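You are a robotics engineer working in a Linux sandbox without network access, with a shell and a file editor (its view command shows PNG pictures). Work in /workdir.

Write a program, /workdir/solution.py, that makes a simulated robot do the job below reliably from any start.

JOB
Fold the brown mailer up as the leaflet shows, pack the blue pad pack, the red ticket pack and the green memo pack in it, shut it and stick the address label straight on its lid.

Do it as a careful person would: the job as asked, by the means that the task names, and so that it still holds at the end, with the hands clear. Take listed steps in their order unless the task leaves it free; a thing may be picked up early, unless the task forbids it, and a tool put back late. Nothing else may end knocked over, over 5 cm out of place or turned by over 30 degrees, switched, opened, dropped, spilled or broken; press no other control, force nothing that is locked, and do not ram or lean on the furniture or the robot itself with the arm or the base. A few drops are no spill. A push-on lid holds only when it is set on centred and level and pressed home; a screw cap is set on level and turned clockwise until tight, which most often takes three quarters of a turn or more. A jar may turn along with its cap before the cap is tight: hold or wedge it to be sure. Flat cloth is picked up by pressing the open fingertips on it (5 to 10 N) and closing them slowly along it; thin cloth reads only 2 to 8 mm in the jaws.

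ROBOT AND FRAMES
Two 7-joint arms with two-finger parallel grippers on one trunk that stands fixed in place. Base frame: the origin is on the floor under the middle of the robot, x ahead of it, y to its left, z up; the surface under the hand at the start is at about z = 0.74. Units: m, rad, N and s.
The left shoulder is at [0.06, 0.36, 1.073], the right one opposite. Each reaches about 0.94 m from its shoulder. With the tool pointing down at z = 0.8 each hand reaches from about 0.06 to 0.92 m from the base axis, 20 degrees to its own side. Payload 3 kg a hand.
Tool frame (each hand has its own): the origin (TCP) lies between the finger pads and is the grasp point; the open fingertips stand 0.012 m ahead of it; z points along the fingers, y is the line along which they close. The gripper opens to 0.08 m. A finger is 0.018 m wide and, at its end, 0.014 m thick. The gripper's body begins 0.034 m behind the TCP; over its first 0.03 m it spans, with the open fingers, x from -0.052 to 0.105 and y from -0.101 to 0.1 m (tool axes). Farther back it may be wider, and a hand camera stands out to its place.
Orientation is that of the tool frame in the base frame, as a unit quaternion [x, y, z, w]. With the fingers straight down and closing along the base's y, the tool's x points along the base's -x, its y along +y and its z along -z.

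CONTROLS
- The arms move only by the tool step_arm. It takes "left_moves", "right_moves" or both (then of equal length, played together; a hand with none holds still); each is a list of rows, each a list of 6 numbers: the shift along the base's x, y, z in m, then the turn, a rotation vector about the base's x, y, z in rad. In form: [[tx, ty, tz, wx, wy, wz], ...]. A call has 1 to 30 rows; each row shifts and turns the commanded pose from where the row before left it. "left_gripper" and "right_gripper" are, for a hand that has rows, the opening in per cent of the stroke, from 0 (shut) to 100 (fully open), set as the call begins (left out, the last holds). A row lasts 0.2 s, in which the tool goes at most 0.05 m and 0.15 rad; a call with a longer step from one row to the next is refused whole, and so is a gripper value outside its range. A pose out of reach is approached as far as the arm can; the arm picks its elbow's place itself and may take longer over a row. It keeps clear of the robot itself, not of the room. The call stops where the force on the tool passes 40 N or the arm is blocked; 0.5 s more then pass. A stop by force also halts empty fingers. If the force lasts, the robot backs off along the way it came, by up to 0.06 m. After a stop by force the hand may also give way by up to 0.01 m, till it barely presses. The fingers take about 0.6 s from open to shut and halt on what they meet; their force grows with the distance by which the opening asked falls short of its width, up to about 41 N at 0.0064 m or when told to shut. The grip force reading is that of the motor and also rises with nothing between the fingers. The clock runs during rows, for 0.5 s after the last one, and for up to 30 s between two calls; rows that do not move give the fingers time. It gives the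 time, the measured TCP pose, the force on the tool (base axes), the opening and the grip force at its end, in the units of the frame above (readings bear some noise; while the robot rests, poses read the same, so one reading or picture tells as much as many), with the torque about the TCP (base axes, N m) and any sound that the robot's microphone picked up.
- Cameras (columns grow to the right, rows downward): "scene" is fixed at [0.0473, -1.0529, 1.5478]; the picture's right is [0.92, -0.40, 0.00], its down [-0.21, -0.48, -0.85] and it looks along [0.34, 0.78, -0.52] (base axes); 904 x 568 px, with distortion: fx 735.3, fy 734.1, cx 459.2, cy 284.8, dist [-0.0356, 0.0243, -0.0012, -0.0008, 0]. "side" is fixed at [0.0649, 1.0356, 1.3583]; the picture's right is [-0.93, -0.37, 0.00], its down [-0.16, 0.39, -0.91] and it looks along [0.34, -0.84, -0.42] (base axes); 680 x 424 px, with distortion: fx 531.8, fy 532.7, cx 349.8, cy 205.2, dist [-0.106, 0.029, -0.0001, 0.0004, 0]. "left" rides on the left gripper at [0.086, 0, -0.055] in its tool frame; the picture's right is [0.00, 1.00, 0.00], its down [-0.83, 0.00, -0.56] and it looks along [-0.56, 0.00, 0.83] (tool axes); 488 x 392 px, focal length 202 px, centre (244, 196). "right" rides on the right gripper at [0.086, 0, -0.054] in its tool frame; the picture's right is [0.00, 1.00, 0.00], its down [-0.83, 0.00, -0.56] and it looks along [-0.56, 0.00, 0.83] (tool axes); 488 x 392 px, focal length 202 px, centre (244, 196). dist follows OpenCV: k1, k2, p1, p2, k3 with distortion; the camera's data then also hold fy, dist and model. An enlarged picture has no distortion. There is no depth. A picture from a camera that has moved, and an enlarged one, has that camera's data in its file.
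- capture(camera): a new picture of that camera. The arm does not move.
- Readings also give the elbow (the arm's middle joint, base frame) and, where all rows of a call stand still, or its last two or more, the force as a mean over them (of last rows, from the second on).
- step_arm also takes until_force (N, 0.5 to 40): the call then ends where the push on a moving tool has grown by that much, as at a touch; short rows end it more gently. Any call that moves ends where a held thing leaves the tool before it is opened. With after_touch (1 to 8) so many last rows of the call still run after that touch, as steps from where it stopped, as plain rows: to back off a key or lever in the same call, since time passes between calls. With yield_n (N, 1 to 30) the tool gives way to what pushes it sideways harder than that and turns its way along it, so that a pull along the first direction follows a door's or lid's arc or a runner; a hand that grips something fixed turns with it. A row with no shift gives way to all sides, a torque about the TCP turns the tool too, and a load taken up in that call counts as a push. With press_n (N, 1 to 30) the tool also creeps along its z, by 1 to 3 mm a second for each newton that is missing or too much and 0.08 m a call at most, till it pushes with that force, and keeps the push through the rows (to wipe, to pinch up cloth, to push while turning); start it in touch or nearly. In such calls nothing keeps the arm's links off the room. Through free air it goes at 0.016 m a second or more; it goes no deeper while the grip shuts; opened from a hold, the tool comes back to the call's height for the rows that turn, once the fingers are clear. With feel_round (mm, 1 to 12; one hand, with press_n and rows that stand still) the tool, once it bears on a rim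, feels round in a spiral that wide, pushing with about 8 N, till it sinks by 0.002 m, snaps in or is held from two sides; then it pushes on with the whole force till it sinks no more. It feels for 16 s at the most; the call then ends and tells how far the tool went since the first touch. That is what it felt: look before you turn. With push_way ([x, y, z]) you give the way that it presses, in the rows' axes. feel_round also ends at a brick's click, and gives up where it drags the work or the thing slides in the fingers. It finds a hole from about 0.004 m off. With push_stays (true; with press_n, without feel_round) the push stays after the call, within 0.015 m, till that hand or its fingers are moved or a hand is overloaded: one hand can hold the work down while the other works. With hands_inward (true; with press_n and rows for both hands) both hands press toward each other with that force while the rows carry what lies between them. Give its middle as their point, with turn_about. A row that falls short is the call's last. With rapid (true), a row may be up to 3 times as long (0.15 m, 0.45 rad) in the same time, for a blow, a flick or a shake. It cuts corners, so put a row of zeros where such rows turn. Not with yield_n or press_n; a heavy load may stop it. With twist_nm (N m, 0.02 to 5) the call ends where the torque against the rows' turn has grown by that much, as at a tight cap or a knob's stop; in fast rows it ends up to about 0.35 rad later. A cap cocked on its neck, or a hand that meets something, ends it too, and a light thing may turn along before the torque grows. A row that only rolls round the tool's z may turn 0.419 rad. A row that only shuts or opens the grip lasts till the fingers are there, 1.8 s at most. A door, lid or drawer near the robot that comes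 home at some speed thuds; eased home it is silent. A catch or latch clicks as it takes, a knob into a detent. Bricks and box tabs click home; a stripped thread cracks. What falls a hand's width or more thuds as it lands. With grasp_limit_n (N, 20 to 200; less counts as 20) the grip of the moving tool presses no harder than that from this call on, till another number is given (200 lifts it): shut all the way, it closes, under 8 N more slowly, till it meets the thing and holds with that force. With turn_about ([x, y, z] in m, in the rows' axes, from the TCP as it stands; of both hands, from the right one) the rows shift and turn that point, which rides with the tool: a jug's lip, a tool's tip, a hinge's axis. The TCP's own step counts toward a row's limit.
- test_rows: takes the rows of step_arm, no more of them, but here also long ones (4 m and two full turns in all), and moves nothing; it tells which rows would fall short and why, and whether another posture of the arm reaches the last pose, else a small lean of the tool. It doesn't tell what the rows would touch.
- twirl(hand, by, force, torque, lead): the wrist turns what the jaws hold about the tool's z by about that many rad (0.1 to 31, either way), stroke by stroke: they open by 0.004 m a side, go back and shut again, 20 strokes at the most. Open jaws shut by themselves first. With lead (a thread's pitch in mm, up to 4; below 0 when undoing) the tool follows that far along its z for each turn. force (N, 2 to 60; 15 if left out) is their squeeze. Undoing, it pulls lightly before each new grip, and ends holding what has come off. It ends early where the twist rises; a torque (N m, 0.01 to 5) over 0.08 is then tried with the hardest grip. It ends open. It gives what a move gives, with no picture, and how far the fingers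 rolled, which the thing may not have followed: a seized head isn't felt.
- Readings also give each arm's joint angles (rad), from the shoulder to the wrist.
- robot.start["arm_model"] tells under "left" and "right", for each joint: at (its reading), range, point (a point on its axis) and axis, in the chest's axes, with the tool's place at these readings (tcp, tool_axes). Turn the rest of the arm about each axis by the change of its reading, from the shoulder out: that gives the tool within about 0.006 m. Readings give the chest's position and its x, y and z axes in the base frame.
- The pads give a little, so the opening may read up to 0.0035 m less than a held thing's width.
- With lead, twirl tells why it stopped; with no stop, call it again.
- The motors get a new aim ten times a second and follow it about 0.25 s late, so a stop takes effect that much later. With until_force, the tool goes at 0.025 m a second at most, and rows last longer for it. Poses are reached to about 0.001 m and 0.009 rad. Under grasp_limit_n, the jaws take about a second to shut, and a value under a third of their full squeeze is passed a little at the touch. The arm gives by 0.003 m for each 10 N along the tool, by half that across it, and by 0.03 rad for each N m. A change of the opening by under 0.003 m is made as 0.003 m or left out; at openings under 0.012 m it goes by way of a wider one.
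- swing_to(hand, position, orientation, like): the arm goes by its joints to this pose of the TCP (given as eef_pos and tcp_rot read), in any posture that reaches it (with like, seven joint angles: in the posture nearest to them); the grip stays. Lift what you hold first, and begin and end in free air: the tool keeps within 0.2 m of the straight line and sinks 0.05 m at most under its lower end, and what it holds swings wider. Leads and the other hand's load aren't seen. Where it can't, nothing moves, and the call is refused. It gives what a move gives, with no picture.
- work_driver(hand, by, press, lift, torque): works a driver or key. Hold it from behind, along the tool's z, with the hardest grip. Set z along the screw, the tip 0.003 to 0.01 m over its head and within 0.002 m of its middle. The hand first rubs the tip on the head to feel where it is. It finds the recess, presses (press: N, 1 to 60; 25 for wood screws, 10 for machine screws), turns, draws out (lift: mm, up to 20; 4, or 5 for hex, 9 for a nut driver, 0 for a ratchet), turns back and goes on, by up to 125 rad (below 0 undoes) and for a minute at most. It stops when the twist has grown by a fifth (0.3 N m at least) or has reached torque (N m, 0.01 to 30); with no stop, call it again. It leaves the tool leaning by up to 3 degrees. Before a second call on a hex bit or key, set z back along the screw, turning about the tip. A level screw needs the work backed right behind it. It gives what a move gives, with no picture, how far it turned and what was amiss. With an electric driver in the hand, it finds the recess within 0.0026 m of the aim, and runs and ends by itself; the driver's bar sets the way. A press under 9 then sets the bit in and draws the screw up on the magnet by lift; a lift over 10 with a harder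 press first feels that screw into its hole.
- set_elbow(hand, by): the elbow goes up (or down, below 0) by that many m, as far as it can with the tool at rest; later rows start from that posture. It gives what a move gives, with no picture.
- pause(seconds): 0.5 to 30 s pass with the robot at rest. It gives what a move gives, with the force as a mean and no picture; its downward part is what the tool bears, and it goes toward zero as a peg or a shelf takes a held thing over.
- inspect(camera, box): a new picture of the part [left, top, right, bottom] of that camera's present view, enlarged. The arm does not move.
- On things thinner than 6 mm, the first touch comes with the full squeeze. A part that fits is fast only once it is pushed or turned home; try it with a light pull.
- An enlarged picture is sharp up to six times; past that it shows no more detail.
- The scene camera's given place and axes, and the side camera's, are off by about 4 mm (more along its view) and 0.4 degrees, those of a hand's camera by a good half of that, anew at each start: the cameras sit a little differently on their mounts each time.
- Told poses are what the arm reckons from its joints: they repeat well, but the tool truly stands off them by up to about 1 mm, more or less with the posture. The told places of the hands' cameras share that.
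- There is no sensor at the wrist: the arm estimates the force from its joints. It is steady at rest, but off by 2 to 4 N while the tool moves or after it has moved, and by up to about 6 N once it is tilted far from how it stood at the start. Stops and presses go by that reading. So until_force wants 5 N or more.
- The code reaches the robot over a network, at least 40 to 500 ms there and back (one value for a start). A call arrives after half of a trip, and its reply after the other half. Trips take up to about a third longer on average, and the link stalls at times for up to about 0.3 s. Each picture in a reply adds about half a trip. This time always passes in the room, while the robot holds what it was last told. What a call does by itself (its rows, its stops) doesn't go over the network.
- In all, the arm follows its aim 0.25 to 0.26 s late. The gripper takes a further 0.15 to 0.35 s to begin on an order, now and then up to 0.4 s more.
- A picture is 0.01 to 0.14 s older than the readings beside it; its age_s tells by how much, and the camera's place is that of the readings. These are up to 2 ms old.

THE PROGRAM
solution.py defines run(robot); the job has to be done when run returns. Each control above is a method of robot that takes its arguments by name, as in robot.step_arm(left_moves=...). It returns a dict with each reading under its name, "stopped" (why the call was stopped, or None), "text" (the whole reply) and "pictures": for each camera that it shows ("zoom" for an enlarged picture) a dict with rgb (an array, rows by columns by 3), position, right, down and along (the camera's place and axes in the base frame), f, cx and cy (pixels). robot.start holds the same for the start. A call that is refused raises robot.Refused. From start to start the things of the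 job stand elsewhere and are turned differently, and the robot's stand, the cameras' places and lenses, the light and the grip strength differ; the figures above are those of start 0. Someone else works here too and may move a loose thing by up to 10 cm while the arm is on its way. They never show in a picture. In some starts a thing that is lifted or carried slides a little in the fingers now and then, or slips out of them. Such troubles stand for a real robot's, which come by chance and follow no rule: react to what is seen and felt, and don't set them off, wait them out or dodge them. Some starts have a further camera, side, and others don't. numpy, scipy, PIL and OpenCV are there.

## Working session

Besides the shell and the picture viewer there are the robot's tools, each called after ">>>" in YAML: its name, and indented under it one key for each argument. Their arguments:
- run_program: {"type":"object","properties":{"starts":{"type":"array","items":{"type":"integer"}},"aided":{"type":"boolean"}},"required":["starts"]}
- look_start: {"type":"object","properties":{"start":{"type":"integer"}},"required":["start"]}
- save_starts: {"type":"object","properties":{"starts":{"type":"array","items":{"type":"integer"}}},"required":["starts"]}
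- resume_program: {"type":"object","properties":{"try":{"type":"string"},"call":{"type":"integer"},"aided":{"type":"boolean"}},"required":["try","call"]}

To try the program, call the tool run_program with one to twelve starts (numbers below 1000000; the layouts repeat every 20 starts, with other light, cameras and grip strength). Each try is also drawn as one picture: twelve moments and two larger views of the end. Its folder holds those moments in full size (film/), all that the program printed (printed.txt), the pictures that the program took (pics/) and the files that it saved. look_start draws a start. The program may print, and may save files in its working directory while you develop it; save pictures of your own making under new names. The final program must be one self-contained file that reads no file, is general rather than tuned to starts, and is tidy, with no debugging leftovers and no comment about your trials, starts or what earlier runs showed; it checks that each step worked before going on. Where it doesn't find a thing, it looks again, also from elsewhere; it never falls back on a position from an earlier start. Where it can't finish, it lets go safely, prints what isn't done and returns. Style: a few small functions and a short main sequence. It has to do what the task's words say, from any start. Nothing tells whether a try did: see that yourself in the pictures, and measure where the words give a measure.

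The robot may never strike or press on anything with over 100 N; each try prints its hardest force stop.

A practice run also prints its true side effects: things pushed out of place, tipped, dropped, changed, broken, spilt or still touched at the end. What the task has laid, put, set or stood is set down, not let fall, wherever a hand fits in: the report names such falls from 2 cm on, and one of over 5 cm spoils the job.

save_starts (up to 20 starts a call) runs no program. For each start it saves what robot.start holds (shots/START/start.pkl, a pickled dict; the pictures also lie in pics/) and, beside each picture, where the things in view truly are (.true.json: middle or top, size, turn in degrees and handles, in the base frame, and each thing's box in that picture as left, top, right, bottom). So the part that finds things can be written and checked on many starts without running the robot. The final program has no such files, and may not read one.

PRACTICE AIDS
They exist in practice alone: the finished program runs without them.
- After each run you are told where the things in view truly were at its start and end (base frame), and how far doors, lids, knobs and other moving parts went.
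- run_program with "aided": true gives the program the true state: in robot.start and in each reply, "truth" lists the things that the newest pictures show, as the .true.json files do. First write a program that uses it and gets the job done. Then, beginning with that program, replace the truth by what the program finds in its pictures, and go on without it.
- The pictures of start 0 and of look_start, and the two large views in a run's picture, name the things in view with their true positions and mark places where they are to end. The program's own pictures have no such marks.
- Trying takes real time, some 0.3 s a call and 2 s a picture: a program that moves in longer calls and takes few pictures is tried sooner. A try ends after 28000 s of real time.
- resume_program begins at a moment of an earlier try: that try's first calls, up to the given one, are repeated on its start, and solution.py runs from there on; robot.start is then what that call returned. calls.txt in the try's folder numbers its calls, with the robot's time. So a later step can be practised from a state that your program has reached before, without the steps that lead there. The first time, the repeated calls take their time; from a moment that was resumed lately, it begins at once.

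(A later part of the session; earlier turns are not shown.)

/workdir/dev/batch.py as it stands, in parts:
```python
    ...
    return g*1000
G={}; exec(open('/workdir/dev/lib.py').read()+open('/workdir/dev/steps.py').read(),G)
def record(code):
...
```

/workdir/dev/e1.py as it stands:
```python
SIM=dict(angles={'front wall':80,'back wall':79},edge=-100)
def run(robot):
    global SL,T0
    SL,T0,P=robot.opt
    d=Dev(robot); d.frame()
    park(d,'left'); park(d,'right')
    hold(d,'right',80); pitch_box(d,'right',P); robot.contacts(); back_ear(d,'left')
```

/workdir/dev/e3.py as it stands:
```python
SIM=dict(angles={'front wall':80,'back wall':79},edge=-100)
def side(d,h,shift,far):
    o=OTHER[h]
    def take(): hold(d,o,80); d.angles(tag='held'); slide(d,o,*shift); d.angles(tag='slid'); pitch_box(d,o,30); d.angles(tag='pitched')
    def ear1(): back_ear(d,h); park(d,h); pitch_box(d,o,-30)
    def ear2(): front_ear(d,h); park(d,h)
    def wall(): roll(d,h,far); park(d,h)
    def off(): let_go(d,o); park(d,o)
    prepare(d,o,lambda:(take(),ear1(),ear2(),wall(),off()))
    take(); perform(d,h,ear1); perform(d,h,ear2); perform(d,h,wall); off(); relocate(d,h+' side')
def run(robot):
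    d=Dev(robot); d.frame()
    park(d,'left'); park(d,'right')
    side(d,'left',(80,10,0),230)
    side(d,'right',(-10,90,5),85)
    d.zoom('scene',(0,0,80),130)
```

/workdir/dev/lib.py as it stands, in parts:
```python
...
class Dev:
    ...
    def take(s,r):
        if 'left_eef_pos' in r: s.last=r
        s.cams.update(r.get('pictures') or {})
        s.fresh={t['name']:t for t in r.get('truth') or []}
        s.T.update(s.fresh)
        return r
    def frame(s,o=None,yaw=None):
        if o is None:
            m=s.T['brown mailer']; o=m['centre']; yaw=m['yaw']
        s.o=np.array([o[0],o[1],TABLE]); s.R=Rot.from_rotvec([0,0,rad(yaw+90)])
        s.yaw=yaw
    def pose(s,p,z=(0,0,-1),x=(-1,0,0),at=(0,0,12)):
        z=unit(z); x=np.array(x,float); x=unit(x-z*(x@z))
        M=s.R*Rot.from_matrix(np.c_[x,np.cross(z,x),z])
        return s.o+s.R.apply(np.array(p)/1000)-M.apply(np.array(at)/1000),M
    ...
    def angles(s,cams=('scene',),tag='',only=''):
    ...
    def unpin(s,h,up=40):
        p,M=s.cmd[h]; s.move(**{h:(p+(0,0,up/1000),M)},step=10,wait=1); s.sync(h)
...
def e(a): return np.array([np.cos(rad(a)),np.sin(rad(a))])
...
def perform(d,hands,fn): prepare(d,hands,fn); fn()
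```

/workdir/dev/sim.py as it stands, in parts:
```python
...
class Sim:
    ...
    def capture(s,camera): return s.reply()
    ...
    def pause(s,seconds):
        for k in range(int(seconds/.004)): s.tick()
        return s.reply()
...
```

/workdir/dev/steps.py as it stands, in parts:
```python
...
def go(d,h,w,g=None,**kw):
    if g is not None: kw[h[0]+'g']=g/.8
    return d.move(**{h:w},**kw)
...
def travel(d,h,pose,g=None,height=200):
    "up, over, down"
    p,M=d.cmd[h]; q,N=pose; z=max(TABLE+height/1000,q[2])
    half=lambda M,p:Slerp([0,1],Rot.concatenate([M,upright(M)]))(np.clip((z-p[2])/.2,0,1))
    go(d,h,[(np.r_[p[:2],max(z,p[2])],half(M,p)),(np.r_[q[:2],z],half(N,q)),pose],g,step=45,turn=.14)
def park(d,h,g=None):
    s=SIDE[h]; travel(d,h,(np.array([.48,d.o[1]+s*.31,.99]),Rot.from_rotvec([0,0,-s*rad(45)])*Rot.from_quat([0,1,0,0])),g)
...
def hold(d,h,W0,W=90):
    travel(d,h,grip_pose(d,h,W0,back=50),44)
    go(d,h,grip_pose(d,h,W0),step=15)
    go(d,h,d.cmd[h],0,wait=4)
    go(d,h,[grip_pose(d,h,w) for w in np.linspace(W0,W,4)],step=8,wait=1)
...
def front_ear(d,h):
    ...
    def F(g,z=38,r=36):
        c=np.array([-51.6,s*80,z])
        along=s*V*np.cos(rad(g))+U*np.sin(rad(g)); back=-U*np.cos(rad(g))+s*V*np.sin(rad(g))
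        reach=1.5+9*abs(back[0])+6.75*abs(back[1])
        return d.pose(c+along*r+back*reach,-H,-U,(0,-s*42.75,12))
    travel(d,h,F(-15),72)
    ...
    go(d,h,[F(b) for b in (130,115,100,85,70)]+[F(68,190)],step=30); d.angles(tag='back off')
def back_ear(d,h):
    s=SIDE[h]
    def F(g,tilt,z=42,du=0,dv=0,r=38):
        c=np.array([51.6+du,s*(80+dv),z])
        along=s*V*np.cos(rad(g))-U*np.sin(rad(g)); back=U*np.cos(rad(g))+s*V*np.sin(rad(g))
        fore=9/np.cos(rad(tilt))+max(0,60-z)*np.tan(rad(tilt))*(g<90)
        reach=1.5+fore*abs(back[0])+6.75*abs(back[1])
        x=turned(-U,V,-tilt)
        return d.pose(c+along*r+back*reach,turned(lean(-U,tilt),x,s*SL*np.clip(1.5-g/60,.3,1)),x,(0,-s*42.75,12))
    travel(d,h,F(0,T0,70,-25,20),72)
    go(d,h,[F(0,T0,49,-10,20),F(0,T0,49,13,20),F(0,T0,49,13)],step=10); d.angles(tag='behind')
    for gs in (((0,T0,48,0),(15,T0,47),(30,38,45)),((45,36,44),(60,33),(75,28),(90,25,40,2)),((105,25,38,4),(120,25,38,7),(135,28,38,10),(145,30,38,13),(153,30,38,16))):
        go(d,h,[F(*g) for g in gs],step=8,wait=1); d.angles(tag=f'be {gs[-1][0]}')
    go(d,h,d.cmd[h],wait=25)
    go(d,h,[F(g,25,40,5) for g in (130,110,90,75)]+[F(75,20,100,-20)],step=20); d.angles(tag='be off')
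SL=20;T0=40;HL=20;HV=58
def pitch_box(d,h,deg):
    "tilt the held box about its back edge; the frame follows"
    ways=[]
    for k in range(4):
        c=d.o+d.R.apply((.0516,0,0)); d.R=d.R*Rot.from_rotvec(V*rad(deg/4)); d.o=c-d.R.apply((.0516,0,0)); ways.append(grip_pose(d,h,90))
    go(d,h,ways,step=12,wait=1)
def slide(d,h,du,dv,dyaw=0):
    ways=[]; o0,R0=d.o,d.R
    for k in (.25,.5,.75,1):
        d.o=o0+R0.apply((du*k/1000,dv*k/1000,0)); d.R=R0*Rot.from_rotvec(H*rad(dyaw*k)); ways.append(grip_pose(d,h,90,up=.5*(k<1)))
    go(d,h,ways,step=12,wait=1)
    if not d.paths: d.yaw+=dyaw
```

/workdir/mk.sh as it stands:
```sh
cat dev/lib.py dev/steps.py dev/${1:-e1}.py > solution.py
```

```bash
cd /workdir && python - <<'E'
s=open('/workdir/dev/steps.py').read()
a=s.index('def back_ear'); b=s.index('SL=20')
t=s[a:b].replace("(0,-s*42.75,12)","(0,-s*(BW/2+6.75),12)").replace("-25,20),72)","-25,20),BW)")
s=s[:a]+t+s[b:].replace("SL=20","BW=50;SL=20")
open('/workdir/dev/steps.py','w').write(s)
E
sed -i 's/global SL,T0/global SL,BW/; s/SL,T0,P=/SL,BW,P=/' dev/e1.py; python dev/sim.py dev/e1.py "opt=(18,50,27)" | cut -c1-230; sed -i 's/o,30)/o,27)/; s/o,-30)/o,-27)/' dev/e3.py; sed -i 's/SL=20/SL=18/' dev/steps.py; sh mk.sh e3
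```

```text
== opt=(18,50,27)
 behind @-0,0,2,0d t27 back=75 front=90 | R.tip>front:22
 be 30 @-2,-0,1,1d t27 back=91 front=90 lbe=14 lid=-3 | L.shank>lbackear:5 L.tip>lbackear:3 R.body>lid:1 R.body>rlidwing:1 R.tip>front:22 ~L.body>llidwing:1 ~R.body>lid:0 ~R.body>rlidwing:0
 be 90 @-0,-2,2,0d t26 back=89 front=91 lbe=88 | L.box>llidwing:6 L.tip>lbackear:3 R.body>lid:1 R.body>rlidwing:1 R.tip>front:23 ~R.body>rlidwing:0 ~L.box>llidwing:2 ~R.body>lid:0
 be 153 @0,-1,2,-0d t26 back=67 front=91 lbe=148 | L.tip>lbackear:4 R.tip>front:20 ~R.body>lid:0 ~R.body>rlidwing:0
 be off @0,-0,2,0d t27 back=75 front=90 lbe=87 | L.tip>lbackear:3 R.tip>front:20
took 4
```

>>> resume_program:
  try: "030_start18"
  call: 74
  aided: true

```text
start 18: the program crashed; ended at 303 s after 88 calls; force stops 1, the hardest at 51 N; side effects: mailer left inner is still touched; picture: runs/034_start18/film.png
truly, at the start (base frame, m): brown mailer middle [0.395, -0.028, 0.741], turned -95.0 degrees; blue pad pack middle [0.601, 0.227, 0.748], turned -161.0 degrees; brown mailer inside top [0.399, -0.029, 0.743], turned -95.0 degrees; red ticket pack middle [0.578, 0.139, 0.748], turned 178.0 degrees; green memo pack middle [0.365, 0.236, 0.748], turned -151.0 degrees; address label middle [0.562, -0.269, 0.816], turned -122.0 degrees; label feeder middle [0.606, -0.298, 0.777], turned -122.0 degrees; brown mailer right lid wing middle [0.558, -0.14, 0.741], turned to 0.0 degrees (shut 90.0, open 0.0); brown mailer right back ear middle [0.472, -0.138, 0.741], turned to 0.0 degrees (shut 90.0, open 0.0); brown mailer tuck flap middle [0.648, -0.049, 0.741], turned to -0.0 degrees (shut 90.0, open 0.0); brown mailer lid middle [0.567, -0.043, 0.741], turned to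 -0.0 degrees (shut 90.0, open 0.0); brown mailer left inner wall middle [0.411, 0.167, 0.741], turned to -0.0 degrees (shut 90.0, open 0.0); brown mailer back wall middle [0.482, -0.036, 0.741], turned to -0.0 degrees (shut 90.0, open 0.0); brown mailer left wall top middle [0.408, 0.129, 0.741], turned to -0.0 degrees (shut 90.0, open 0.0); brown mailer right wall top middle [0.382, -0.186, 0.741], turned to -0.0 degrees (shut 90.0, open 0.0); brown mailer right outer wall middle [0.385, -0.147, 0.741], turned to -0.0 degrees (shut 90.0, open 0.0)
truly, at the end (base frame, m): brown mailer middle [0.452, -0.028, 0.741], turned -97.0 degrees; blue pad pack middle [0.601, 0.227, 0.748], turned -161.0 degrees; brown mailer inside top [0.456, -0.028, 0.743], turned -97.0 degrees; red ticket pack middle [0.58, 0.125, 0.748], turned 179.0 degrees; green memo pack middle [0.362, 0.241, 0.748], turned -156.0 degrees; address label middle [0.562, -0.269, 0.816], turned -122.0 degrees; brown mailer left front ear middle [0.428, 0.052, 0.778], turned to 99.3 degrees (shut 90.0, open 0.0); brown mailer front wall middle [0.396, -0.021, 0.776], turned to 82.6 degrees (shut 90.0, open 0.0); brown mailer left inner wall middle [0.463, 0.059, 0.812], turned to 74.9 degrees (shut 90.0, open 0.0); brown mailer left wall top middle [0.467, 0.093, 0.804], turned to 41.8 degrees (shut 90.0, open 0.0); brown mailer left outer wall middle [0.465, 0.074, 0.771], turned to 56.5 degrees (shut 90.0, open 0.0); brown mailer left back ear middle [0.506, 0.045, 0.782], turned to 92.9 degrees (shut 90.0, open 0.0); brown mailer back wall middle [0.517, -0.036, 0.774], turned to 66.3 degrees (shut 90.0, open 0.0); brown mailer right front ear middle [0.384, -0.123, 0.775], turned to -0.8 degrees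 (shut 90.0, open 0.0); brown mailer left lid wing middle [0.56, 0.058, 0.853], turned to 6.6 degrees (shut 90.0, open 0.0); brown mailer lid middle [0.551, -0.04, 0.852], turned to 0.1 degrees (shut 90.0, open 0.0)
truly, parts that move: brown mailer right lid wing turns from 90 (shut) to 0 (open) degrees: 0 at the start, -0.1 to 0.1 on the way, -0.1 at the end; brown mailer right back ear turns from 90 (shut) to 0 (open) degrees: 0 at the start, -1.4 to 0 on the way, -1.4 at the end; brown mailer tuck flap turns from 90 (shut) to 0 (open) degrees: -0 at the start, -0 to 0.3 on the way, 0.3 at the end; brown mailer lid turns from 90 (shut) to 0 (open) degrees: -0 at the start, -0 to 1.3 on the way, 0.1 at the end; brown mailer left inner wall turns from 90 (shut) to 0 (open) degrees: -0 at the start, -0 to 116.5 on the way, 74.9 at the end; brown mailer back wall turns from 90 (shut) to 0 (open) degrees: -0 at the start, -0 to 79 on the way, 66.3 at the end; brown mailer left wall top turns from 90 (shut) to 0 (open) degrees: -0 at the start, -0 to 89 on the way, 41.8 at the end; brown mailer right wall top turns from 90 (shut) to 0 (open) degrees: -0 at the start, -0.4 to 0.2 on the way, 0.2 at the end
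eaned @0,-0,1,0d t0 back=66 front=90 lbe=91 lfe=90 linner=70 lwing=7 louter=90 ltop=88 | 
  STOPPED stopped in row 4 (left hand): the held thing left the tool; the commanded pose is now the measured one
 w28 @0,-0,2,0d t0 back=66 front=90 lbe=91 lfe=90 linner=76 lwing=7 louter=90 ltop=88 | 
 w22 @0,-0,2,0d t0 back=66 front=90 lbe=89 lfe=90 linner=87 lwing=7 louter=90 ltop=81 | 
 w19 @1,-2,2,0d t0 back=66 front=90 lbe=90 lfe=90 linner=111 lwing=7 louter=90 ltop=69 | 
[282.2] x: L tip[ 7.2 80.3 30.9] err[0.1 0.3 0.9] 0.3d F[-1.4  0.2  1.7] w9.2
 upright @0,-0,2,0d t0 back=66 front=90 lbe=90 lfe=90 linner=116 lwing=7 louter=90 ltop=63 | 
[284.5] down: L tip[ 7.3 80.3 30.4] err[0. 0. 0.] 0.0d F[-0.7  0.6 -0.8] w9.2
 down @0,-0,2,0d t0 back=66 front=90 lbe=90 lfe=90 linner=112 lwing=7 louter=90 ltop=68 | 
 up @0,-0,2,0d t0 front=90 lbe=83 lfe=89 linner=65 lwing=7 louter=52 ltop=49 | 
 left side @0,-0,1,0d t0 lbe=83 lfe=89 linner=65 lwing=7 louter=52 ltop=49 | 
  plan left 2..1433333321234434244 stay [0.93 0.42 1.05]
  STOPPED stopped in row 4 (left hand): the force on the tool passed its limit at 51 N (the readings are from after the stop); the
[303.4] stop: L tip[-60.6  52.9  75.1] err[0. 0. 0.] 0.0d F[ 0.2 -1.   4.8] w44.2 R tip[  69.7 -305.7  237.6] err[ 0.2 -2.1 -0.4] 0.1d F[ 0.2 -1.4  0.4] w49.6
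Traceback (most recent call last):
  File "solution.py", line 334, in run
    side(d,'right',(-10,90,5),85)
    ~~~~^^^^^^^^^^^^^^^^^^^^^^^^^
  File "solution.py", line 329, in side
    take(); perform(d,h,ear1); perform(d,h,ear2); perform(d,h,wall); off(); relocate(d,h+' side')
    ~~~~^^
  File "solution.py", line 323, in take
    def take(): hold(d,o,80); d.angles(tag='held'); slide(d,o,*shift); d.angles(tag='slid'); pitch_box(d,o,27); d.angles(tag='pitched')
                ~~~~^^^^^^^^
  File "solution.py", line 217, in hold
    go(d,h,grip_pose(d,h,W0),step=15)
    ~~^^^^^^^^^^^^^^^^^^^^^^^^^^^^^^^
  File "solution.py", line 169, in go
    return d.move(**{h:w},**kw)
           ~~~~~~^^^^^^^^^^^^^^
  File "solution.py", line 72, in move
    if s.strict and 'as much as' not in r['stopped']: s.show('stop'); raise RuntimeError('stop')
                                                                      ^^^^^^^^^^^^^^^^^^^^^^^^^^
RuntimeError: stop
```

```bash
cd /workdir && cut -c1-150 runs/034_start18/printed.txt | head -32; grep -n "" runs/034_start18/calls.txt | sed -n '76,165p' | cut -c1-60 | paste - - - | head -40
```

```text
  plan right 4542000000.........0.4 stay [0.45 0.69 0.54]
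 held @-1,1,2,0d t0 back=77 front=90 | 
 slid @-1,-0,2,0d t0 back=75 front=90 | 
 pitched @0,1,1,0d t26 back=71 front=91 | 
  plan left ..66776666778999964538 15 [1.56 0.92 1.47]
 behind @-0,1,2,0d t26 front=90 | 
 be 30 @-10,1,-2,5d t28 front=93 lbe=4 louter=3 | 
 be 90 @0,-0,2,0d t26 front=91 lbe=91 lwing=7 | 
 be 153 @0,-0,2,0d t26 back=66 front=91 lbe=150 lwing=7 | 
 be off @-0,1,2,0d t26 front=91 lbe=88 lwing=7 | 
  plan left .677777777777764165417 stay [1.08 0.74 1.56]
 fe 60 @2,-1,1,-1d t0 back=67 front=90 lbe=88 lfe=63 | 
 fe 120 @-1,1,2,0d t0 front=90 lbe=88 lfe=129 lwing=7 | 
 fe 152 @-1,1,2,0d t0 back=67 front=90 lbe=88 lfe=154 | 
 fe off @0,1,2,0d t0 front=90 lbe=88 lfe=90 lwing=7 | 
  plan left ...01123344555566662.5 17 [1.56 0.92 0.59]
 raised @0,-0,11,0d t6 back=68 front=86 lfe=90 | 
 lowered @1,-2,2,-1d t0 back=68 front=90 lbe=88 lfe=90 linner=12 ltop=12 | 
 side 46 @0,-0,2,0d t0 front=90 lbe=88 lfe=90 linner=10 lwing=7 louter=56 ltop=17 | 
 yawed @0,-0,1,0d t0 front=90 lbe=88 lfe=90 linner=6 lwing=7 louter=73 ltop=13 | 
 top 58 @0,-0,2,0d t0 back=68 front=90 lbe=90 lfe=90 linner=14 lwing=7 louter=90 ltop=53 | 
 top 92 @0,-0,2,0d t0 back=68 front=90 lbe=90 lfe=90 linner=17 lwing=7 louter=90 ltop=84 | 
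 roll 105,12 w46 @0,-0,2,0d t0 back=68 front=90 lbe=90 lfe=90 linner=32 lwing=7 louter=90 ltop=87 | 
 roll 108,25 w39 @0,-0,2,0d t0 back=67 front=90 lbe=90 lfe=90 linner=46 lwing=7 louter=90 ltop=88 | 
 roll 108,38 w32 @0,-0,1,0d t0 back=67 front=90 lbe=91 lfe=90 linner=59 lwing=7 louter=90 ltop=88 | 
 leaned @0,-0,1,0d t0 back=66 front=90 lbe=91 lfe=90 linner=70 lwing=7 louter=90 ltop=88 | 
  STOPPED stopped in row 4 (left hand): the held thing left the tool; the commanded pose is now the measured one
 w28 @0,-0,2,0d t0 back=66 front=90 lbe=91 lfe=90 linner=76 lwing=7 louter=90 ltop=88 | 
 w22 @0,-0,2,0d t0 back=66 front=90 lbe=89 lfe=90 linner=87 lwing=7 louter=90 ltop=81 | 
 w19 @1,-2,2,0d t0 back=66 front=90 lbe=90 lfe=90 linner=111 lwing=7 louter=90 ltop=69 | 
[282.2] x: L tip[ 7.2 80.3 30.9] err[0.1 0.3 0.9] 0.3d F[-1.4  0.2  1.7] w9.2
 upright @0,-0,2,0d t0 back=66 front=90 lbe=90 lfe=90 linner=116 lwing=7 louter=90 ltop=63 | 
76:76 155.2 s capture	77:77 156.8 s step_arm	78:78 159.8 s step_arm
79:79 163.3 s step_arm	80:80 164.8 s step_arm	81:81 167.5 s step_arm
82:82 169.2 s step_arm	83:83 169.4 s capture	84:84 172.1 s step_arm
85:85 172.3 s capture	86:86 174.9 s step_arm	87:87 175.1 s capture
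88:88 176.6 s swing_to	89:89 179.9 s step_arm	90:90 182.6 s step_arm
91:91 182.8 s capture	92:92 185.0 s step_arm	93:93 185.2 s capture
94:94 188.1 s step_arm	95:95 188.3 s capture	96:96 191.1 s step_arm
97:97 191.4 s capture	98:98 197.4 s step_arm	99:99 199.9 s step_arm
100:100 200.1 s capture	101:101 202.9 s step_arm	102:102 205.4 s step_arm
103:103 208.7 s step_arm	104:104 211.6 s step_arm	105:105 211.9 s capture
106:106 214.3 s step_arm	107:107 214.5 s capture	108:108 216.3 s step_arm
109:109 216.5 s capture	110:110 222.6 s step_arm	111:111 224.9 s step_arm
112:112 225.1 s capture	113:113 227.9 s step_arm	114:114 229.7 s swing_to
115:115 233.6 s step_arm	116:116 235.1 s step_arm	117:117 235.3 s capture
118:118 236.8 s step_arm	119:119 238.4 s step_arm	120:120 238.6 s capture
121:121 243.0 s step_arm	122:122 243.2 s capture	123:123 247.9 s step_arm
124:124 248.1 s capture	125:125 249.3 s step_arm	126:126 251.6 s step_arm
127:127 255.3 s step_arm	128:128 255.7 s capture	129:129 258.2 s step_arm
130:130 258.4 s capture	131:131 260.3 s step_arm	132:132 262.2 s step_arm
133:133 262.4 s capture	134:134 263.9 s step_arm	135:135 265.8 s step_arm
136:136 266.0 s capture	137:137 267.9 s step_arm	138:138 269.6 s step_arm
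139:139 269.8 s capture	140:140 271.8 s step_arm	141:141 272.0 s capture
142:142 273.9 s step_arm	143:143 275.4 s step_arm	144:144 275.6 s capture
145:145 277.5 s step_arm	146:146 277.7 s capture	147:147 279.8 s step_arm
148:148 280.1 s capture	149:149 282.2 s step_arm	150:150 282.4 s capture
151:151 284.5 s step_arm	152:152 284.7 s capture	153:153 287.3 s step_arm
154:154 288.9 s step_arm	155:155 289.1 s capture	156:156 291.9 s step_arm
157:157 294.2 s step_arm	158:158 295.7 s step_arm	159:159 298.6 s step_arm
160:160 298.8 s capture	161:161 301.7 s step_arm	162:162 303.4 s step_arm
```

View /workdir/runs/034_start18/film.png

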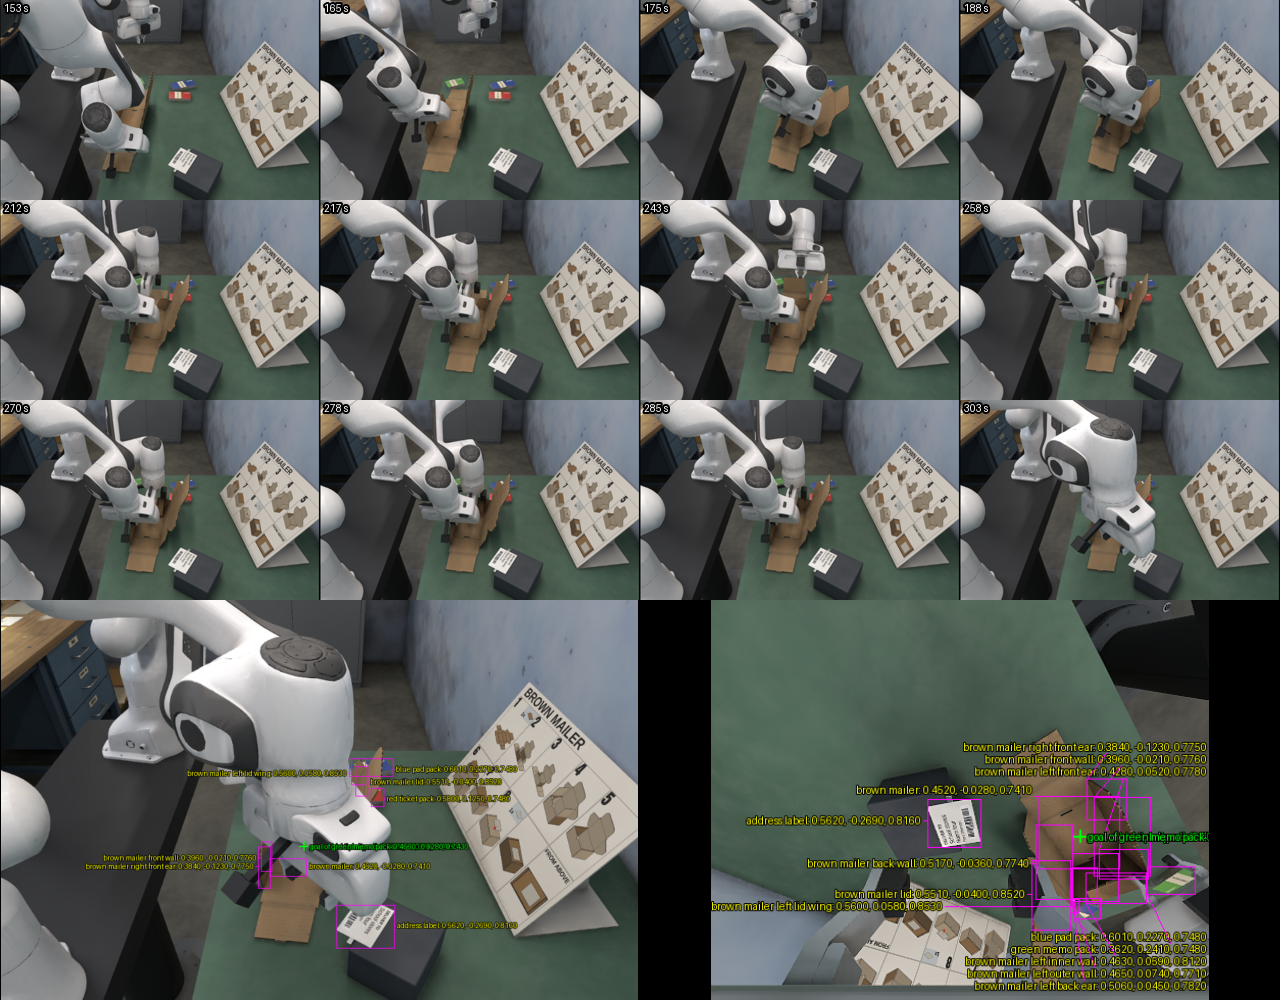

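```bash
cd /workdir && cat > dev/e1.py <<'E'
def run(robot):
    d=Dev(robot); d.frame()
    def see(tag):
        F={}
        for c in ('scene','left'):
            d.take(robot.capture(camera=c)); F.update(d.fresh)
        print(f"{d.last['time_s']:.0f} {tag}",[(n[13:],t['now']) for n,t in F.items() if n[13:] in('back wall','front wall','lid')])
    park(d,'left'); park(d,'right'); see('start')
    for k in range(2): d.take(robot.pause(seconds=30)); see('paused')
    perform(d,'right',lambda:hold(d,'right',80)); see('held')
    slide(d,'right',70,0); see('slid')
    pitch_box(d,'right',27); see('pitched')
    d.take(robot.pause(seconds=20)); see('pitched 20 s')
    pitch_box(d,'right',-27); see('level')
    d.take(robot.pause(seconds=20)); see('level 20 s')
    def F(b,r=215):
        c=np.array([51.6,1.5])+r*e(b)+10.5*e(b-90)
        return d.pose((c[0],45,c[1]),-H,-U)
    perform(d,'left',lambda:(travel(d,'left',F(62),0,height=290),go(d,'left',[F(b) for b in (70,80,90)],step=10,wait=2)))
    see('at 90'); go(d,'left',[F(b) for b in (80,70,64)],step=10,wait=2); see('off')
    go(d,'left',[F(b) for b in (70,80,90)],step=10,wait=2)
    for k in range(2): d.take(robot.pause(seconds=30))
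    go(d,'left',[F(b) for b in (80,70,64)],step=10,wait=2); see('off after 60 s')
    d.take(robot.pause(seconds=30)); see('30 s later')
E
sh mk.sh e1
```

```text
(no output)
```

>>> resume_program:
  try: "030_start18"
  call: 74
  aided: true

```text
start 18: the program ran to its end; ended at 398 s after 50 calls; force stops 0; side effects: mailer front is still touched; picture: runs/035_start18/film.png
truly, at the start (base frame, m): brown mailer middle [0.395, -0.028, 0.741], turned -95.0 degrees; blue pad pack middle [0.601, 0.227, 0.748], turned -161.0 degrees; brown mailer inside top [0.399, -0.029, 0.743], turned -95.0 degrees; red ticket pack middle [0.578, 0.139, 0.748], turned 178.0 degrees; green memo pack middle [0.365, 0.236, 0.748], turned -151.0 degrees; address label middle [0.562, -0.269, 0.816], turned -122.0 degrees; label feeder middle [0.606, -0.298, 0.777], turned -122.0 degrees; brown mailer right lid wing middle [0.558, -0.14, 0.741], turned to 0.0 degrees (shut 90.0, open 0.0); brown mailer right back ear middle [0.472, -0.138, 0.741], turned to 0.0 degrees (shut 90.0, open 0.0); brown mailer tuck flap middle [0.648, -0.049, 0.741], turned to -0.0 degrees (shut 90.0, open 0.0); brown mailer lid middle [0.567, -0.043, 0.741], turned to -0.0 degrees (shut 90.0, open 0.0); brown mailer left inner wall middle [0.411, 0.167, 0.741], turned to -0.0 degrees (shut 90.0, open 0.0); brown mailer back wall middle [0.482, -0.036, 0.741], turned to -0.0 degrees (shut 90.0, open 0.0); brown mailer left wall top middle [0.408, 0.129, 0.741], turned to -0.0 degrees (shut 90.0, open 0.0); brown mailer right wall top middle [0.382, -0.186, 0.741], turned to -0.0 degrees (shut 90.0, open 0.0); brown mailer right outer wall middle [0.385, -0.147, 0.741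], turned to -0.0 degrees (shut 90.0, open 0.0)
truly, at the end (base frame, m): brown mailer middle [0.437, -0.039, 0.742], turned -97.0 degrees; blue pad pack middle [0.601, 0.227, 0.748], turned -161.0 degrees; brown mailer inside top [0.441, -0.04, 0.743], turned -97.0 degrees; red ticket pack middle [0.578, 0.139, 0.748], turned 178.0 degrees; green memo pack middle [0.362, 0.241, 0.748], turned -156.0 degrees; address label middle [0.562, -0.269, 0.816], turned -122.0 degrees; brown mailer right front ear middle [0.373, -0.135, 0.776], turned to -0.8 degrees (shut 90.0, open 0.0); brown mailer tuck flap middle [0.535, -0.051, 0.938], turned to 0.3 degrees (shut 90.0, open 0.0); brown mailer front wall middle [0.386, -0.033, 0.777], turned to 89.7 degrees (shut 90.0, open 0.0); brown mailer right outer wall middle [0.423, -0.158, 0.742], turned to 0.4 degrees (shut 90.0, open 0.0); brown mailer lid middle [0.517, -0.049, 0.859], turned to 0.9 degrees (shut 90.0, open 0.0); brown mailer right back ear middle [0.485, -0.149, 0.774], turned to -1.4 degrees (shut 90.0, open 0.0); brown mailer right wall top middle [0.418, -0.196, 0.742], turned to -0.4 degrees (shut 90.0, open 0.0); brown mailer left lid wing middle [0.529, 0.048, 0.858], turned to -1.1 degrees (shut 90.0, open 0.0); brown mailer back wall middle [0.497, -0.047, 0.776], turned to 75.8 degrees (shut 90.0, open 0.0); brown mailer right lid wing middle [0.505, -0.146, 0.858], turned to 0.1 degrees (shut 90.0, open 0.0)
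truly, parts that move: brown mailer right lid wing turns from 90 (shut) to 0 (open) degrees: 0 at the start, 0 to 0.1 on the way, 0.1 at the end; brown mailer right back ear turns from 90 (shut) to 0 (open) degrees: 0 at the start, -1.4 to 0 on the way, -1.4 at the end; brown mailer tuck flap turns from 90 (shut) to 0 (open) degrees: -0 at the start, -0 to 0.3 on the way, 0.3 at the end; brown mailer lid turns from 90 (shut) to 0 (open) degrees: -0 at the start, -0 to 1.3 on the way, 0.9 at the end; brown mailer left inner wall turns from 90 (shut) to 0 (open) degrees: -0 at the start, -0 to 0.2 on the way, 0.2 at the end; brown mailer back wall turns from 90 (shut) to 0 (open) degrees: -0 at the start, -0 to 89.7 on the way, 75.8 at the end; brown mailer left wall top turns from 90 (shut) to 0 (open) degrees: -0 at the start, -0 to 0.2 on the way, 0.2 at the end; brown mailer right wall top turns from 90 (shut) to 0 (open) degrees: -0 at the start, -0.4 to -0 on the way, -0.4 at the end
160 start []
191 paused []
223 paused []
  plan right 5542000000.......00004 1 [0.48 1.19 0.73]
234 held [('front wall', 89.9), ('back wall', 77.2), ('lid', 1.1)]
237 slid [('front wall', 89.8), ('back wall', 76.3), ('lid', 0.9)]
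240 pitched [('front wall', 90.3), ('back wall', 71.1), ('lid', 0.8)]
262 pitched 20 s [('front wall', 90.3), ('back wall', 71.1), ('lid', 0.8)]
265 level [('front wall', 89.8), ('back wall', 70.6), ('lid', 0.8)]
286 level 20 s [('front wall', 89.8), ('back wall', 70.6), ('lid', 0.8)]
  plan left .233445566677788841107 stay [1.61 1.4  0.71]
293 at 90 [('front wall', 89.9), ('lid', 0.8), ('back wall', 89.6)]
297 off [('front wall', 89.8), ('lid', 0.8), ('back wall', 77.9)]
366 off after 60 s [('front wall', 89.8), ('lid', 0.9), ('back wall', 77.8)]
398 30 s later [('front wall', 89.7), ('lid', 0.9), ('back wall', 75.8)]
```

```bash
cd /workdir && grep -E "top 92|roll 108,38|leaned|w22|w19|upright|down|click| up " runs/029_start18/printed.txt runs/027_start18/printed.txt | cut -c1-170; grep -E -A3 "down" runs/034_start18/printed.txt | cut -c1-170; sed -n 151p runs/034_start18/calls.txt | cut -c1-400
```

```text
runs/029_start18/printed.txt: base up @-8,6,2,-3d t0 front=66 | 
runs/029_start18/printed.txt: base down @10,3,2,-4d t1 front=43 | 
runs/029_start18/printed.txt: top 92 @1,1,2,0d t0 front=90 lfe=90 rfe=90 rinner=11 router=90 rtop=91 | 
runs/029_start18/printed.txt: roll 108,38 w32 @0,0,2,0d t0 front=90 lfe=90 rfe=90 rinner=47 router=90 rtop=100 | 
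runs/029_start18/printed.txt: leaned @0,0,2,0d t0 front=90 lfe=90 rfe=90 rinner=60 router=90 rtop=99 | 
runs/029_start18/printed.txt: w22 @-1,-1,2,0d t0 front=90 lfe=90 rfe=89 rinner=80 router=89 rtop=86 | 
runs/029_start18/printed.txt: w19 @-0,1,2,0d t0 front=90 lfe=90 rfe=90 rinner=110 router=90 rtop=70 | 
runs/029_start18/printed.txt: upright @-1,-0,2,0d t0 front=90 lfe=90 rfe=90 rinner=112 router=90 rtop=68 | 
runs/029_start18/printed.txt:[348.9] down: R tip[  8.2 -80.6  29.7] err[0. 0. 0.] 0.0d F[ 0.3 -2.   0.2] w9.5
runs/029_start18/printed.txt:      heard: click
runs/029_start18/printed.txt: down @-1,-0,2,0d t0 front=90 lfe=90 rfe=90 rinner=98 router=90 rtop=82 | 
runs/029_start18/printed.txt: up @0,0,2,0d t0 front=90 lfe=90 rfe=90 rinner=97 router=90 rtop=82 | 
runs/029_start18/printed.txt: top 92 @-0,1,2,0d t0 front=90 lfe=90 linner=11 louter=90 ltop=89 rfe=90 rinner=97 router=90 rtop=82 | 
runs/029_start18/printed.txt: roll 108,38 w32 @0,0,2,0d t0 front=90 lfe=90 linner=46 louter=90 ltop=100 rfe=90 rinner=97 router=90 rtop=82 | 
runs/029_start18/printed.txt: leaned @0,0,2,0d t0 front=90 lfe=90 linner=58 louter=90 ltop=100 rfe=90 rinner=97 router=90 rtop=82 | 
runs/029_start18/printed.txt: w22 @-0,1,2,0d t0 front=90 lfe=90 linner=84 louter=90 ltop=82 rfe=90 rinner=97 router=90 rtop=82 | 
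runs/029_start18/printed.txt: w19 @0,-2,2,-1d t0 front=90 lfe=90 linner=110 louter=90 ltop=70 rfe=90 rinner=97 router=90 rtop=82 | 
runs/029_start18/printed.txt: upright @0,0,2,0d t0 front=90 lfe=90 linner=112 louter=90 ltop=68 rfe=90 rinner=97 router=90 rtop=82 | 
runs/029_start18/printed.txt:[426.2] down: L tip[ 7.3 80.6 29.1] err[0. 0. 0.] 0.0d F[0.6 0.8 0.5] w9.5
runs/029_start18/printed.txt:      heard: click
runs/029_start18/printed.txt: down @0,0,2,0d t0 front=90 lfe=90 linner=98 louter=90 ltop=82 rfe=90 rinner=97 router=90 rtop=82 | 
runs/029_start18/printed.txt: up @0,0,2,0d t0 front=90 lfe=90 linner=98 louter=90 ltop=82 rfe=90 rinner=97 router=90 rtop=82 | 
runs/027_start18/printed.txt: leaned @0,-1,2,0d t0 front=90 rfe=90 rinner=58 router=90 rtop=99 | 
runs/027_start18/printed.txt: w22 @0,-1,2,0d t0 front=90 rfe=90 rinner=87 router=90 rtop=81 | 
runs/027_start18/printed.txt:[151.7] x: R tip[  6.6 -80.3  28.5] err[-0.3  0.8 -0.2] 0.5d F[0.4 2.2 1. ] w22.5
runs/027_start18/printed.txt: upright @0,0,2,0d t0 front=90 rfe=90 rinner=110 router=90 rtop=69 | 
runs/027_start18/printed.txt:[158.8] down: R tip[  6.8 -80.4  28.7] err[0. 0. 0.] 0.0d F[ 0.1 -2.8  1.9] w9.5
runs/027_start18/printed.txt:      heard: click
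runs/027_start18/printed.txt: down @0,0,2,0d t0 front=90 rfe=90 rinner=99 router=90 rtop=82 | 
runs/027_start18/printed.txt: up @0,0,2,0d t0 front=90 rfe=90 rinner=98 router=90 rtop=82 | 
[284.5] down: L tip[ 7.3 80.3 30.4] err[0. 0. 0.] 0.0d F[-0.7  0.6 -0.8] w9.2
 down @0,-0,2,0d t0 back=66 front=90 lbe=90 lfe=90 linner=112 lwing=7 louter=90 ltop=68 | 
 up @0,-0,2,0d t0 front=90 lbe=83 lfe=89 linner=65 lwing=7 louter=52 ltop=49 | 
 left side @0,-0,1,0d t0 lbe=83 lfe=89 linner=65 lwing=7 louter=52 ltop=49 | 
  plan left 2..1433333321234434244 stay [0.93 0.42 1.05]
151 284.5 s step_arm
```

```bash
cd /workdir
cat > dev/e1.py <<'E'
def run(robot):
    d=Dev(robot); d.frame(); h='left'; d.strict=False
    A=lambda t:d.angles(tag=t,cams=('scene','side'),only='back front linner ltop louter lbe')
    A('start')
    p,M=d.cmd[h]
    go(d,h,(p-(0,0,.02),M),until_force=25,step=1,tag='down'); A('25')
    go(d,h,d.cmd[h],wait=15,press_n=30,tag='press'); A('press 30')
    go(d,h,d.cmd[h],0,wait=10,press_n=30,grasp_limit_n=20,tag='press'); A('soft')
    go(d,h,d.cmd[h],12,wait=10,press_n=30,tag='press'); A('w12')
    go(d,h,d.cmd[h],0,wait=10,press_n=30,tag='press'); A('shut')
    go(d,h,d.cmd[h],40,wait=5); d.unpin(h,90); A('up')
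E
sh mk.sh e1
```

```text
(no output)
```

>>> resume_program:
  try: "034_start18"
  call: 150
  aided: true

```text
start 18: the program ran to its end; ended at 308 s after 16 calls; force stops 0; side effects: mailer front is still touched; picture: runs/036_start18/film.png
truly, at the start (base frame, m): brown mailer middle [0.395, -0.028, 0.741], turned -95.0 degrees; blue pad pack middle [0.601, 0.227, 0.748], turned -161.0 degrees; brown mailer inside top [0.399, -0.029, 0.743], turned -95.0 degrees; red ticket pack middle [0.578, 0.139, 0.748], turned 178.0 degrees; green memo pack middle [0.365, 0.236, 0.748], turned -151.0 degrees; address label middle [0.562, -0.269, 0.816], turned -122.0 degrees; label feeder middle [0.606, -0.298, 0.777], turned -122.0 degrees; brown mailer right lid wing middle [0.558, -0.14, 0.741], turned to 0.0 degrees (shut 90.0, open 0.0); brown mailer right back ear middle [0.472, -0.138, 0.741], turned to 0.0 degrees (shut 90.0, open 0.0); brown mailer tuck flap middle [0.648, -0.049, 0.741], turned to -0.0 degrees (shut 90.0, open 0.0); brown mailer lid middle [0.567, -0.043, 0.741], turned to -0.0 degrees (shut 90.0, open 0.0); brown mailer left inner wall middle [0.411, 0.167, 0.741], turned to -0.0 degrees (shut 90.0, open 0.0); brown mailer back wall middle [0.482, -0.036, 0.741], turned to -0.0 degrees (shut 90.0, open 0.0); brown mailer left wall top middle [0.408, 0.129, 0.741], turned to -0.0 degrees (shut 90.0, open 0.0); brown mailer right wall top middle [0.382, -0.186, 0.741], turned to -0.0 degrees (shut 90.0, open 0.0); brown mailer right outer wall middle [0.385, -0.147, 0.741], turned to -0.0 degrees (shut 90.0, open 0.0)
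truly, at the end (base frame, m): brown mailer middle [0.448, -0.032, 0.742], turned -97.0 degrees; blue pad pack middle [0.601, 0.227, 0.748], turned -161.0 degrees; brown mailer inside top [0.452, -0.033, 0.743], turned -97.0 degrees; red ticket pack middle [0.58, 0.125, 0.748], turned 179.0 degrees; green memo pack middle [0.362, 0.241, 0.748], turned -156.0 degrees; address label middle [0.562, -0.269, 0.816], turned -122.0 degrees; brown mailer left wall top middle [0.457, 0.048, 0.813], turned to 88.1 degrees (shut 90.0, open 0.0); brown mailer right front ear middle [0.384, -0.128, 0.776], turned to -0.8 degrees (shut 90.0, open 0.0); brown mailer front wall middle [0.396, -0.026, 0.777], turned to 90.0 degrees (shut 90.0, open 0.0); brown mailer left inner wall middle [0.457, 0.044, 0.778], turned to 91.3 degrees (shut 90.0, open 0.0); brown mailer left outer wall middle [0.458, 0.051, 0.777], turned to 89.6 degrees (shut 90.0, open 0.0); brown mailer left back ear middle [0.502, 0.042, 0.782], turned to 89.3 degrees (shut 90.0, open 0.0); brown mailer left front ear middle [0.429, 0.051, 0.776], turned to 89.5 degrees (shut 90.0, open 0.0); brown mailer left lid wing middle [0.557, 0.053, 0.852], turned to 6.6 degrees (shut 90.0, open 0.0); brown mailer right outer wall middle [0.433, -0.15, 0.742], turned to 0.4 degrees (shut 90.0, open 0.0); brown mailer lid middle [0.548, -0.044, 0.852], turned to 0.1 degrees (shut 90.0, open 0.0)
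truly, parts that move: brown mailer right lid wing turns from 90 (shut) to 0 (open) degrees: 0 at the start, -0.1 to 0.1 on the way, -0.1 at the end; brown mailer right back ear turns from 90 (shut) to 0 (open) degrees: 0 at the start, -1.4 to 0 on the way, -1.4 at the end; brown mailer tuck flap turns from 90 (shut) to 0 (open) degrees: -0 at the start, -0 to 0.3 on the way, 0.3 at the end; brown mailer lid turns from 90 (shut) to 0 (open) degrees: -0 at the start, -0 to 1.3 on the way, 0.1 at the end; brown mailer left inner wall turns from 90 (shut) to 0 (open) degrees: -0 at the start, -0 to 116.5 on the way, 91.3 at the end; brown mailer back wall turns from 90 (shut) to 0 (open) degrees: -0 at the start, -0 to 79 on the way, 65.7 at the end; brown mailer left wall top turns from 90 (shut) to 0 (open) degrees: -0 at the start, -0 to 89.6 on the way, 88.1 at the end; brown mailer right wall top turns from 90 (shut) to 0 (open) degrees: -0 at the start, -0.4 to 0.2 on the way, 0.2 at the end
 start @0,0,2,0d t0 back=66 front=90 lbe=90 linner=116 louter=90 ltop=63 | 
[287.1] down: L tip[ 6.9 80.5 30.3] err[0. 0. 0.] 0.0d F[-1.4  0.4 -0.6] w9.2
 25 @0,0,2,0d t0 back=66 front=90 lbe=90 linner=111 louter=90 ltop=69 | 
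[291.4] press: L tip[ 7.9 79.9 28.2] err[ 1.  -0.7 -2.1] 0.3d F[-6.   4.  26.7] w9.5
      heard: click
 press 30 @0,-1,2,0d t0 back=66 front=90 lbe=90 linner=94 louter=90 ltop=86 | 
[294.7] press: L tip[ 8.4 79.8 27.9] err[ 1.4 -0.7 -2.4] 0.4d F[-6.7  3.3 28.5] w9.5
 soft @0,-1,2,0d t0 back=66 front=90 lbe=90 linner=92 louter=90 ltop=88 | 
[297.9] press: L tip[ 8.5 79.3 27.7] err[ 1.5 -1.1 -2.6] 0.6d F[-7.4  4.4 30.9] w12.4
 w12 @0,-1,1,0d t0 back=66 front=90 lbe=90 linner=91 louter=90 ltop=89 | 
[301.8] press: L tip[ 8.8 79.7 27.7] err[ 1.9 -0.8 -2.6] 0.3d F[-2.   3.1 31.3] w9.5
 shut @0,-1,2,0d t0 back=66 front=90 lbe=90 linner=91 louter=90 ltop=90 | 
 up @0,0,2,0d t0 front=90 lbe=89 linner=91 louter=90 ltop=88 |
```

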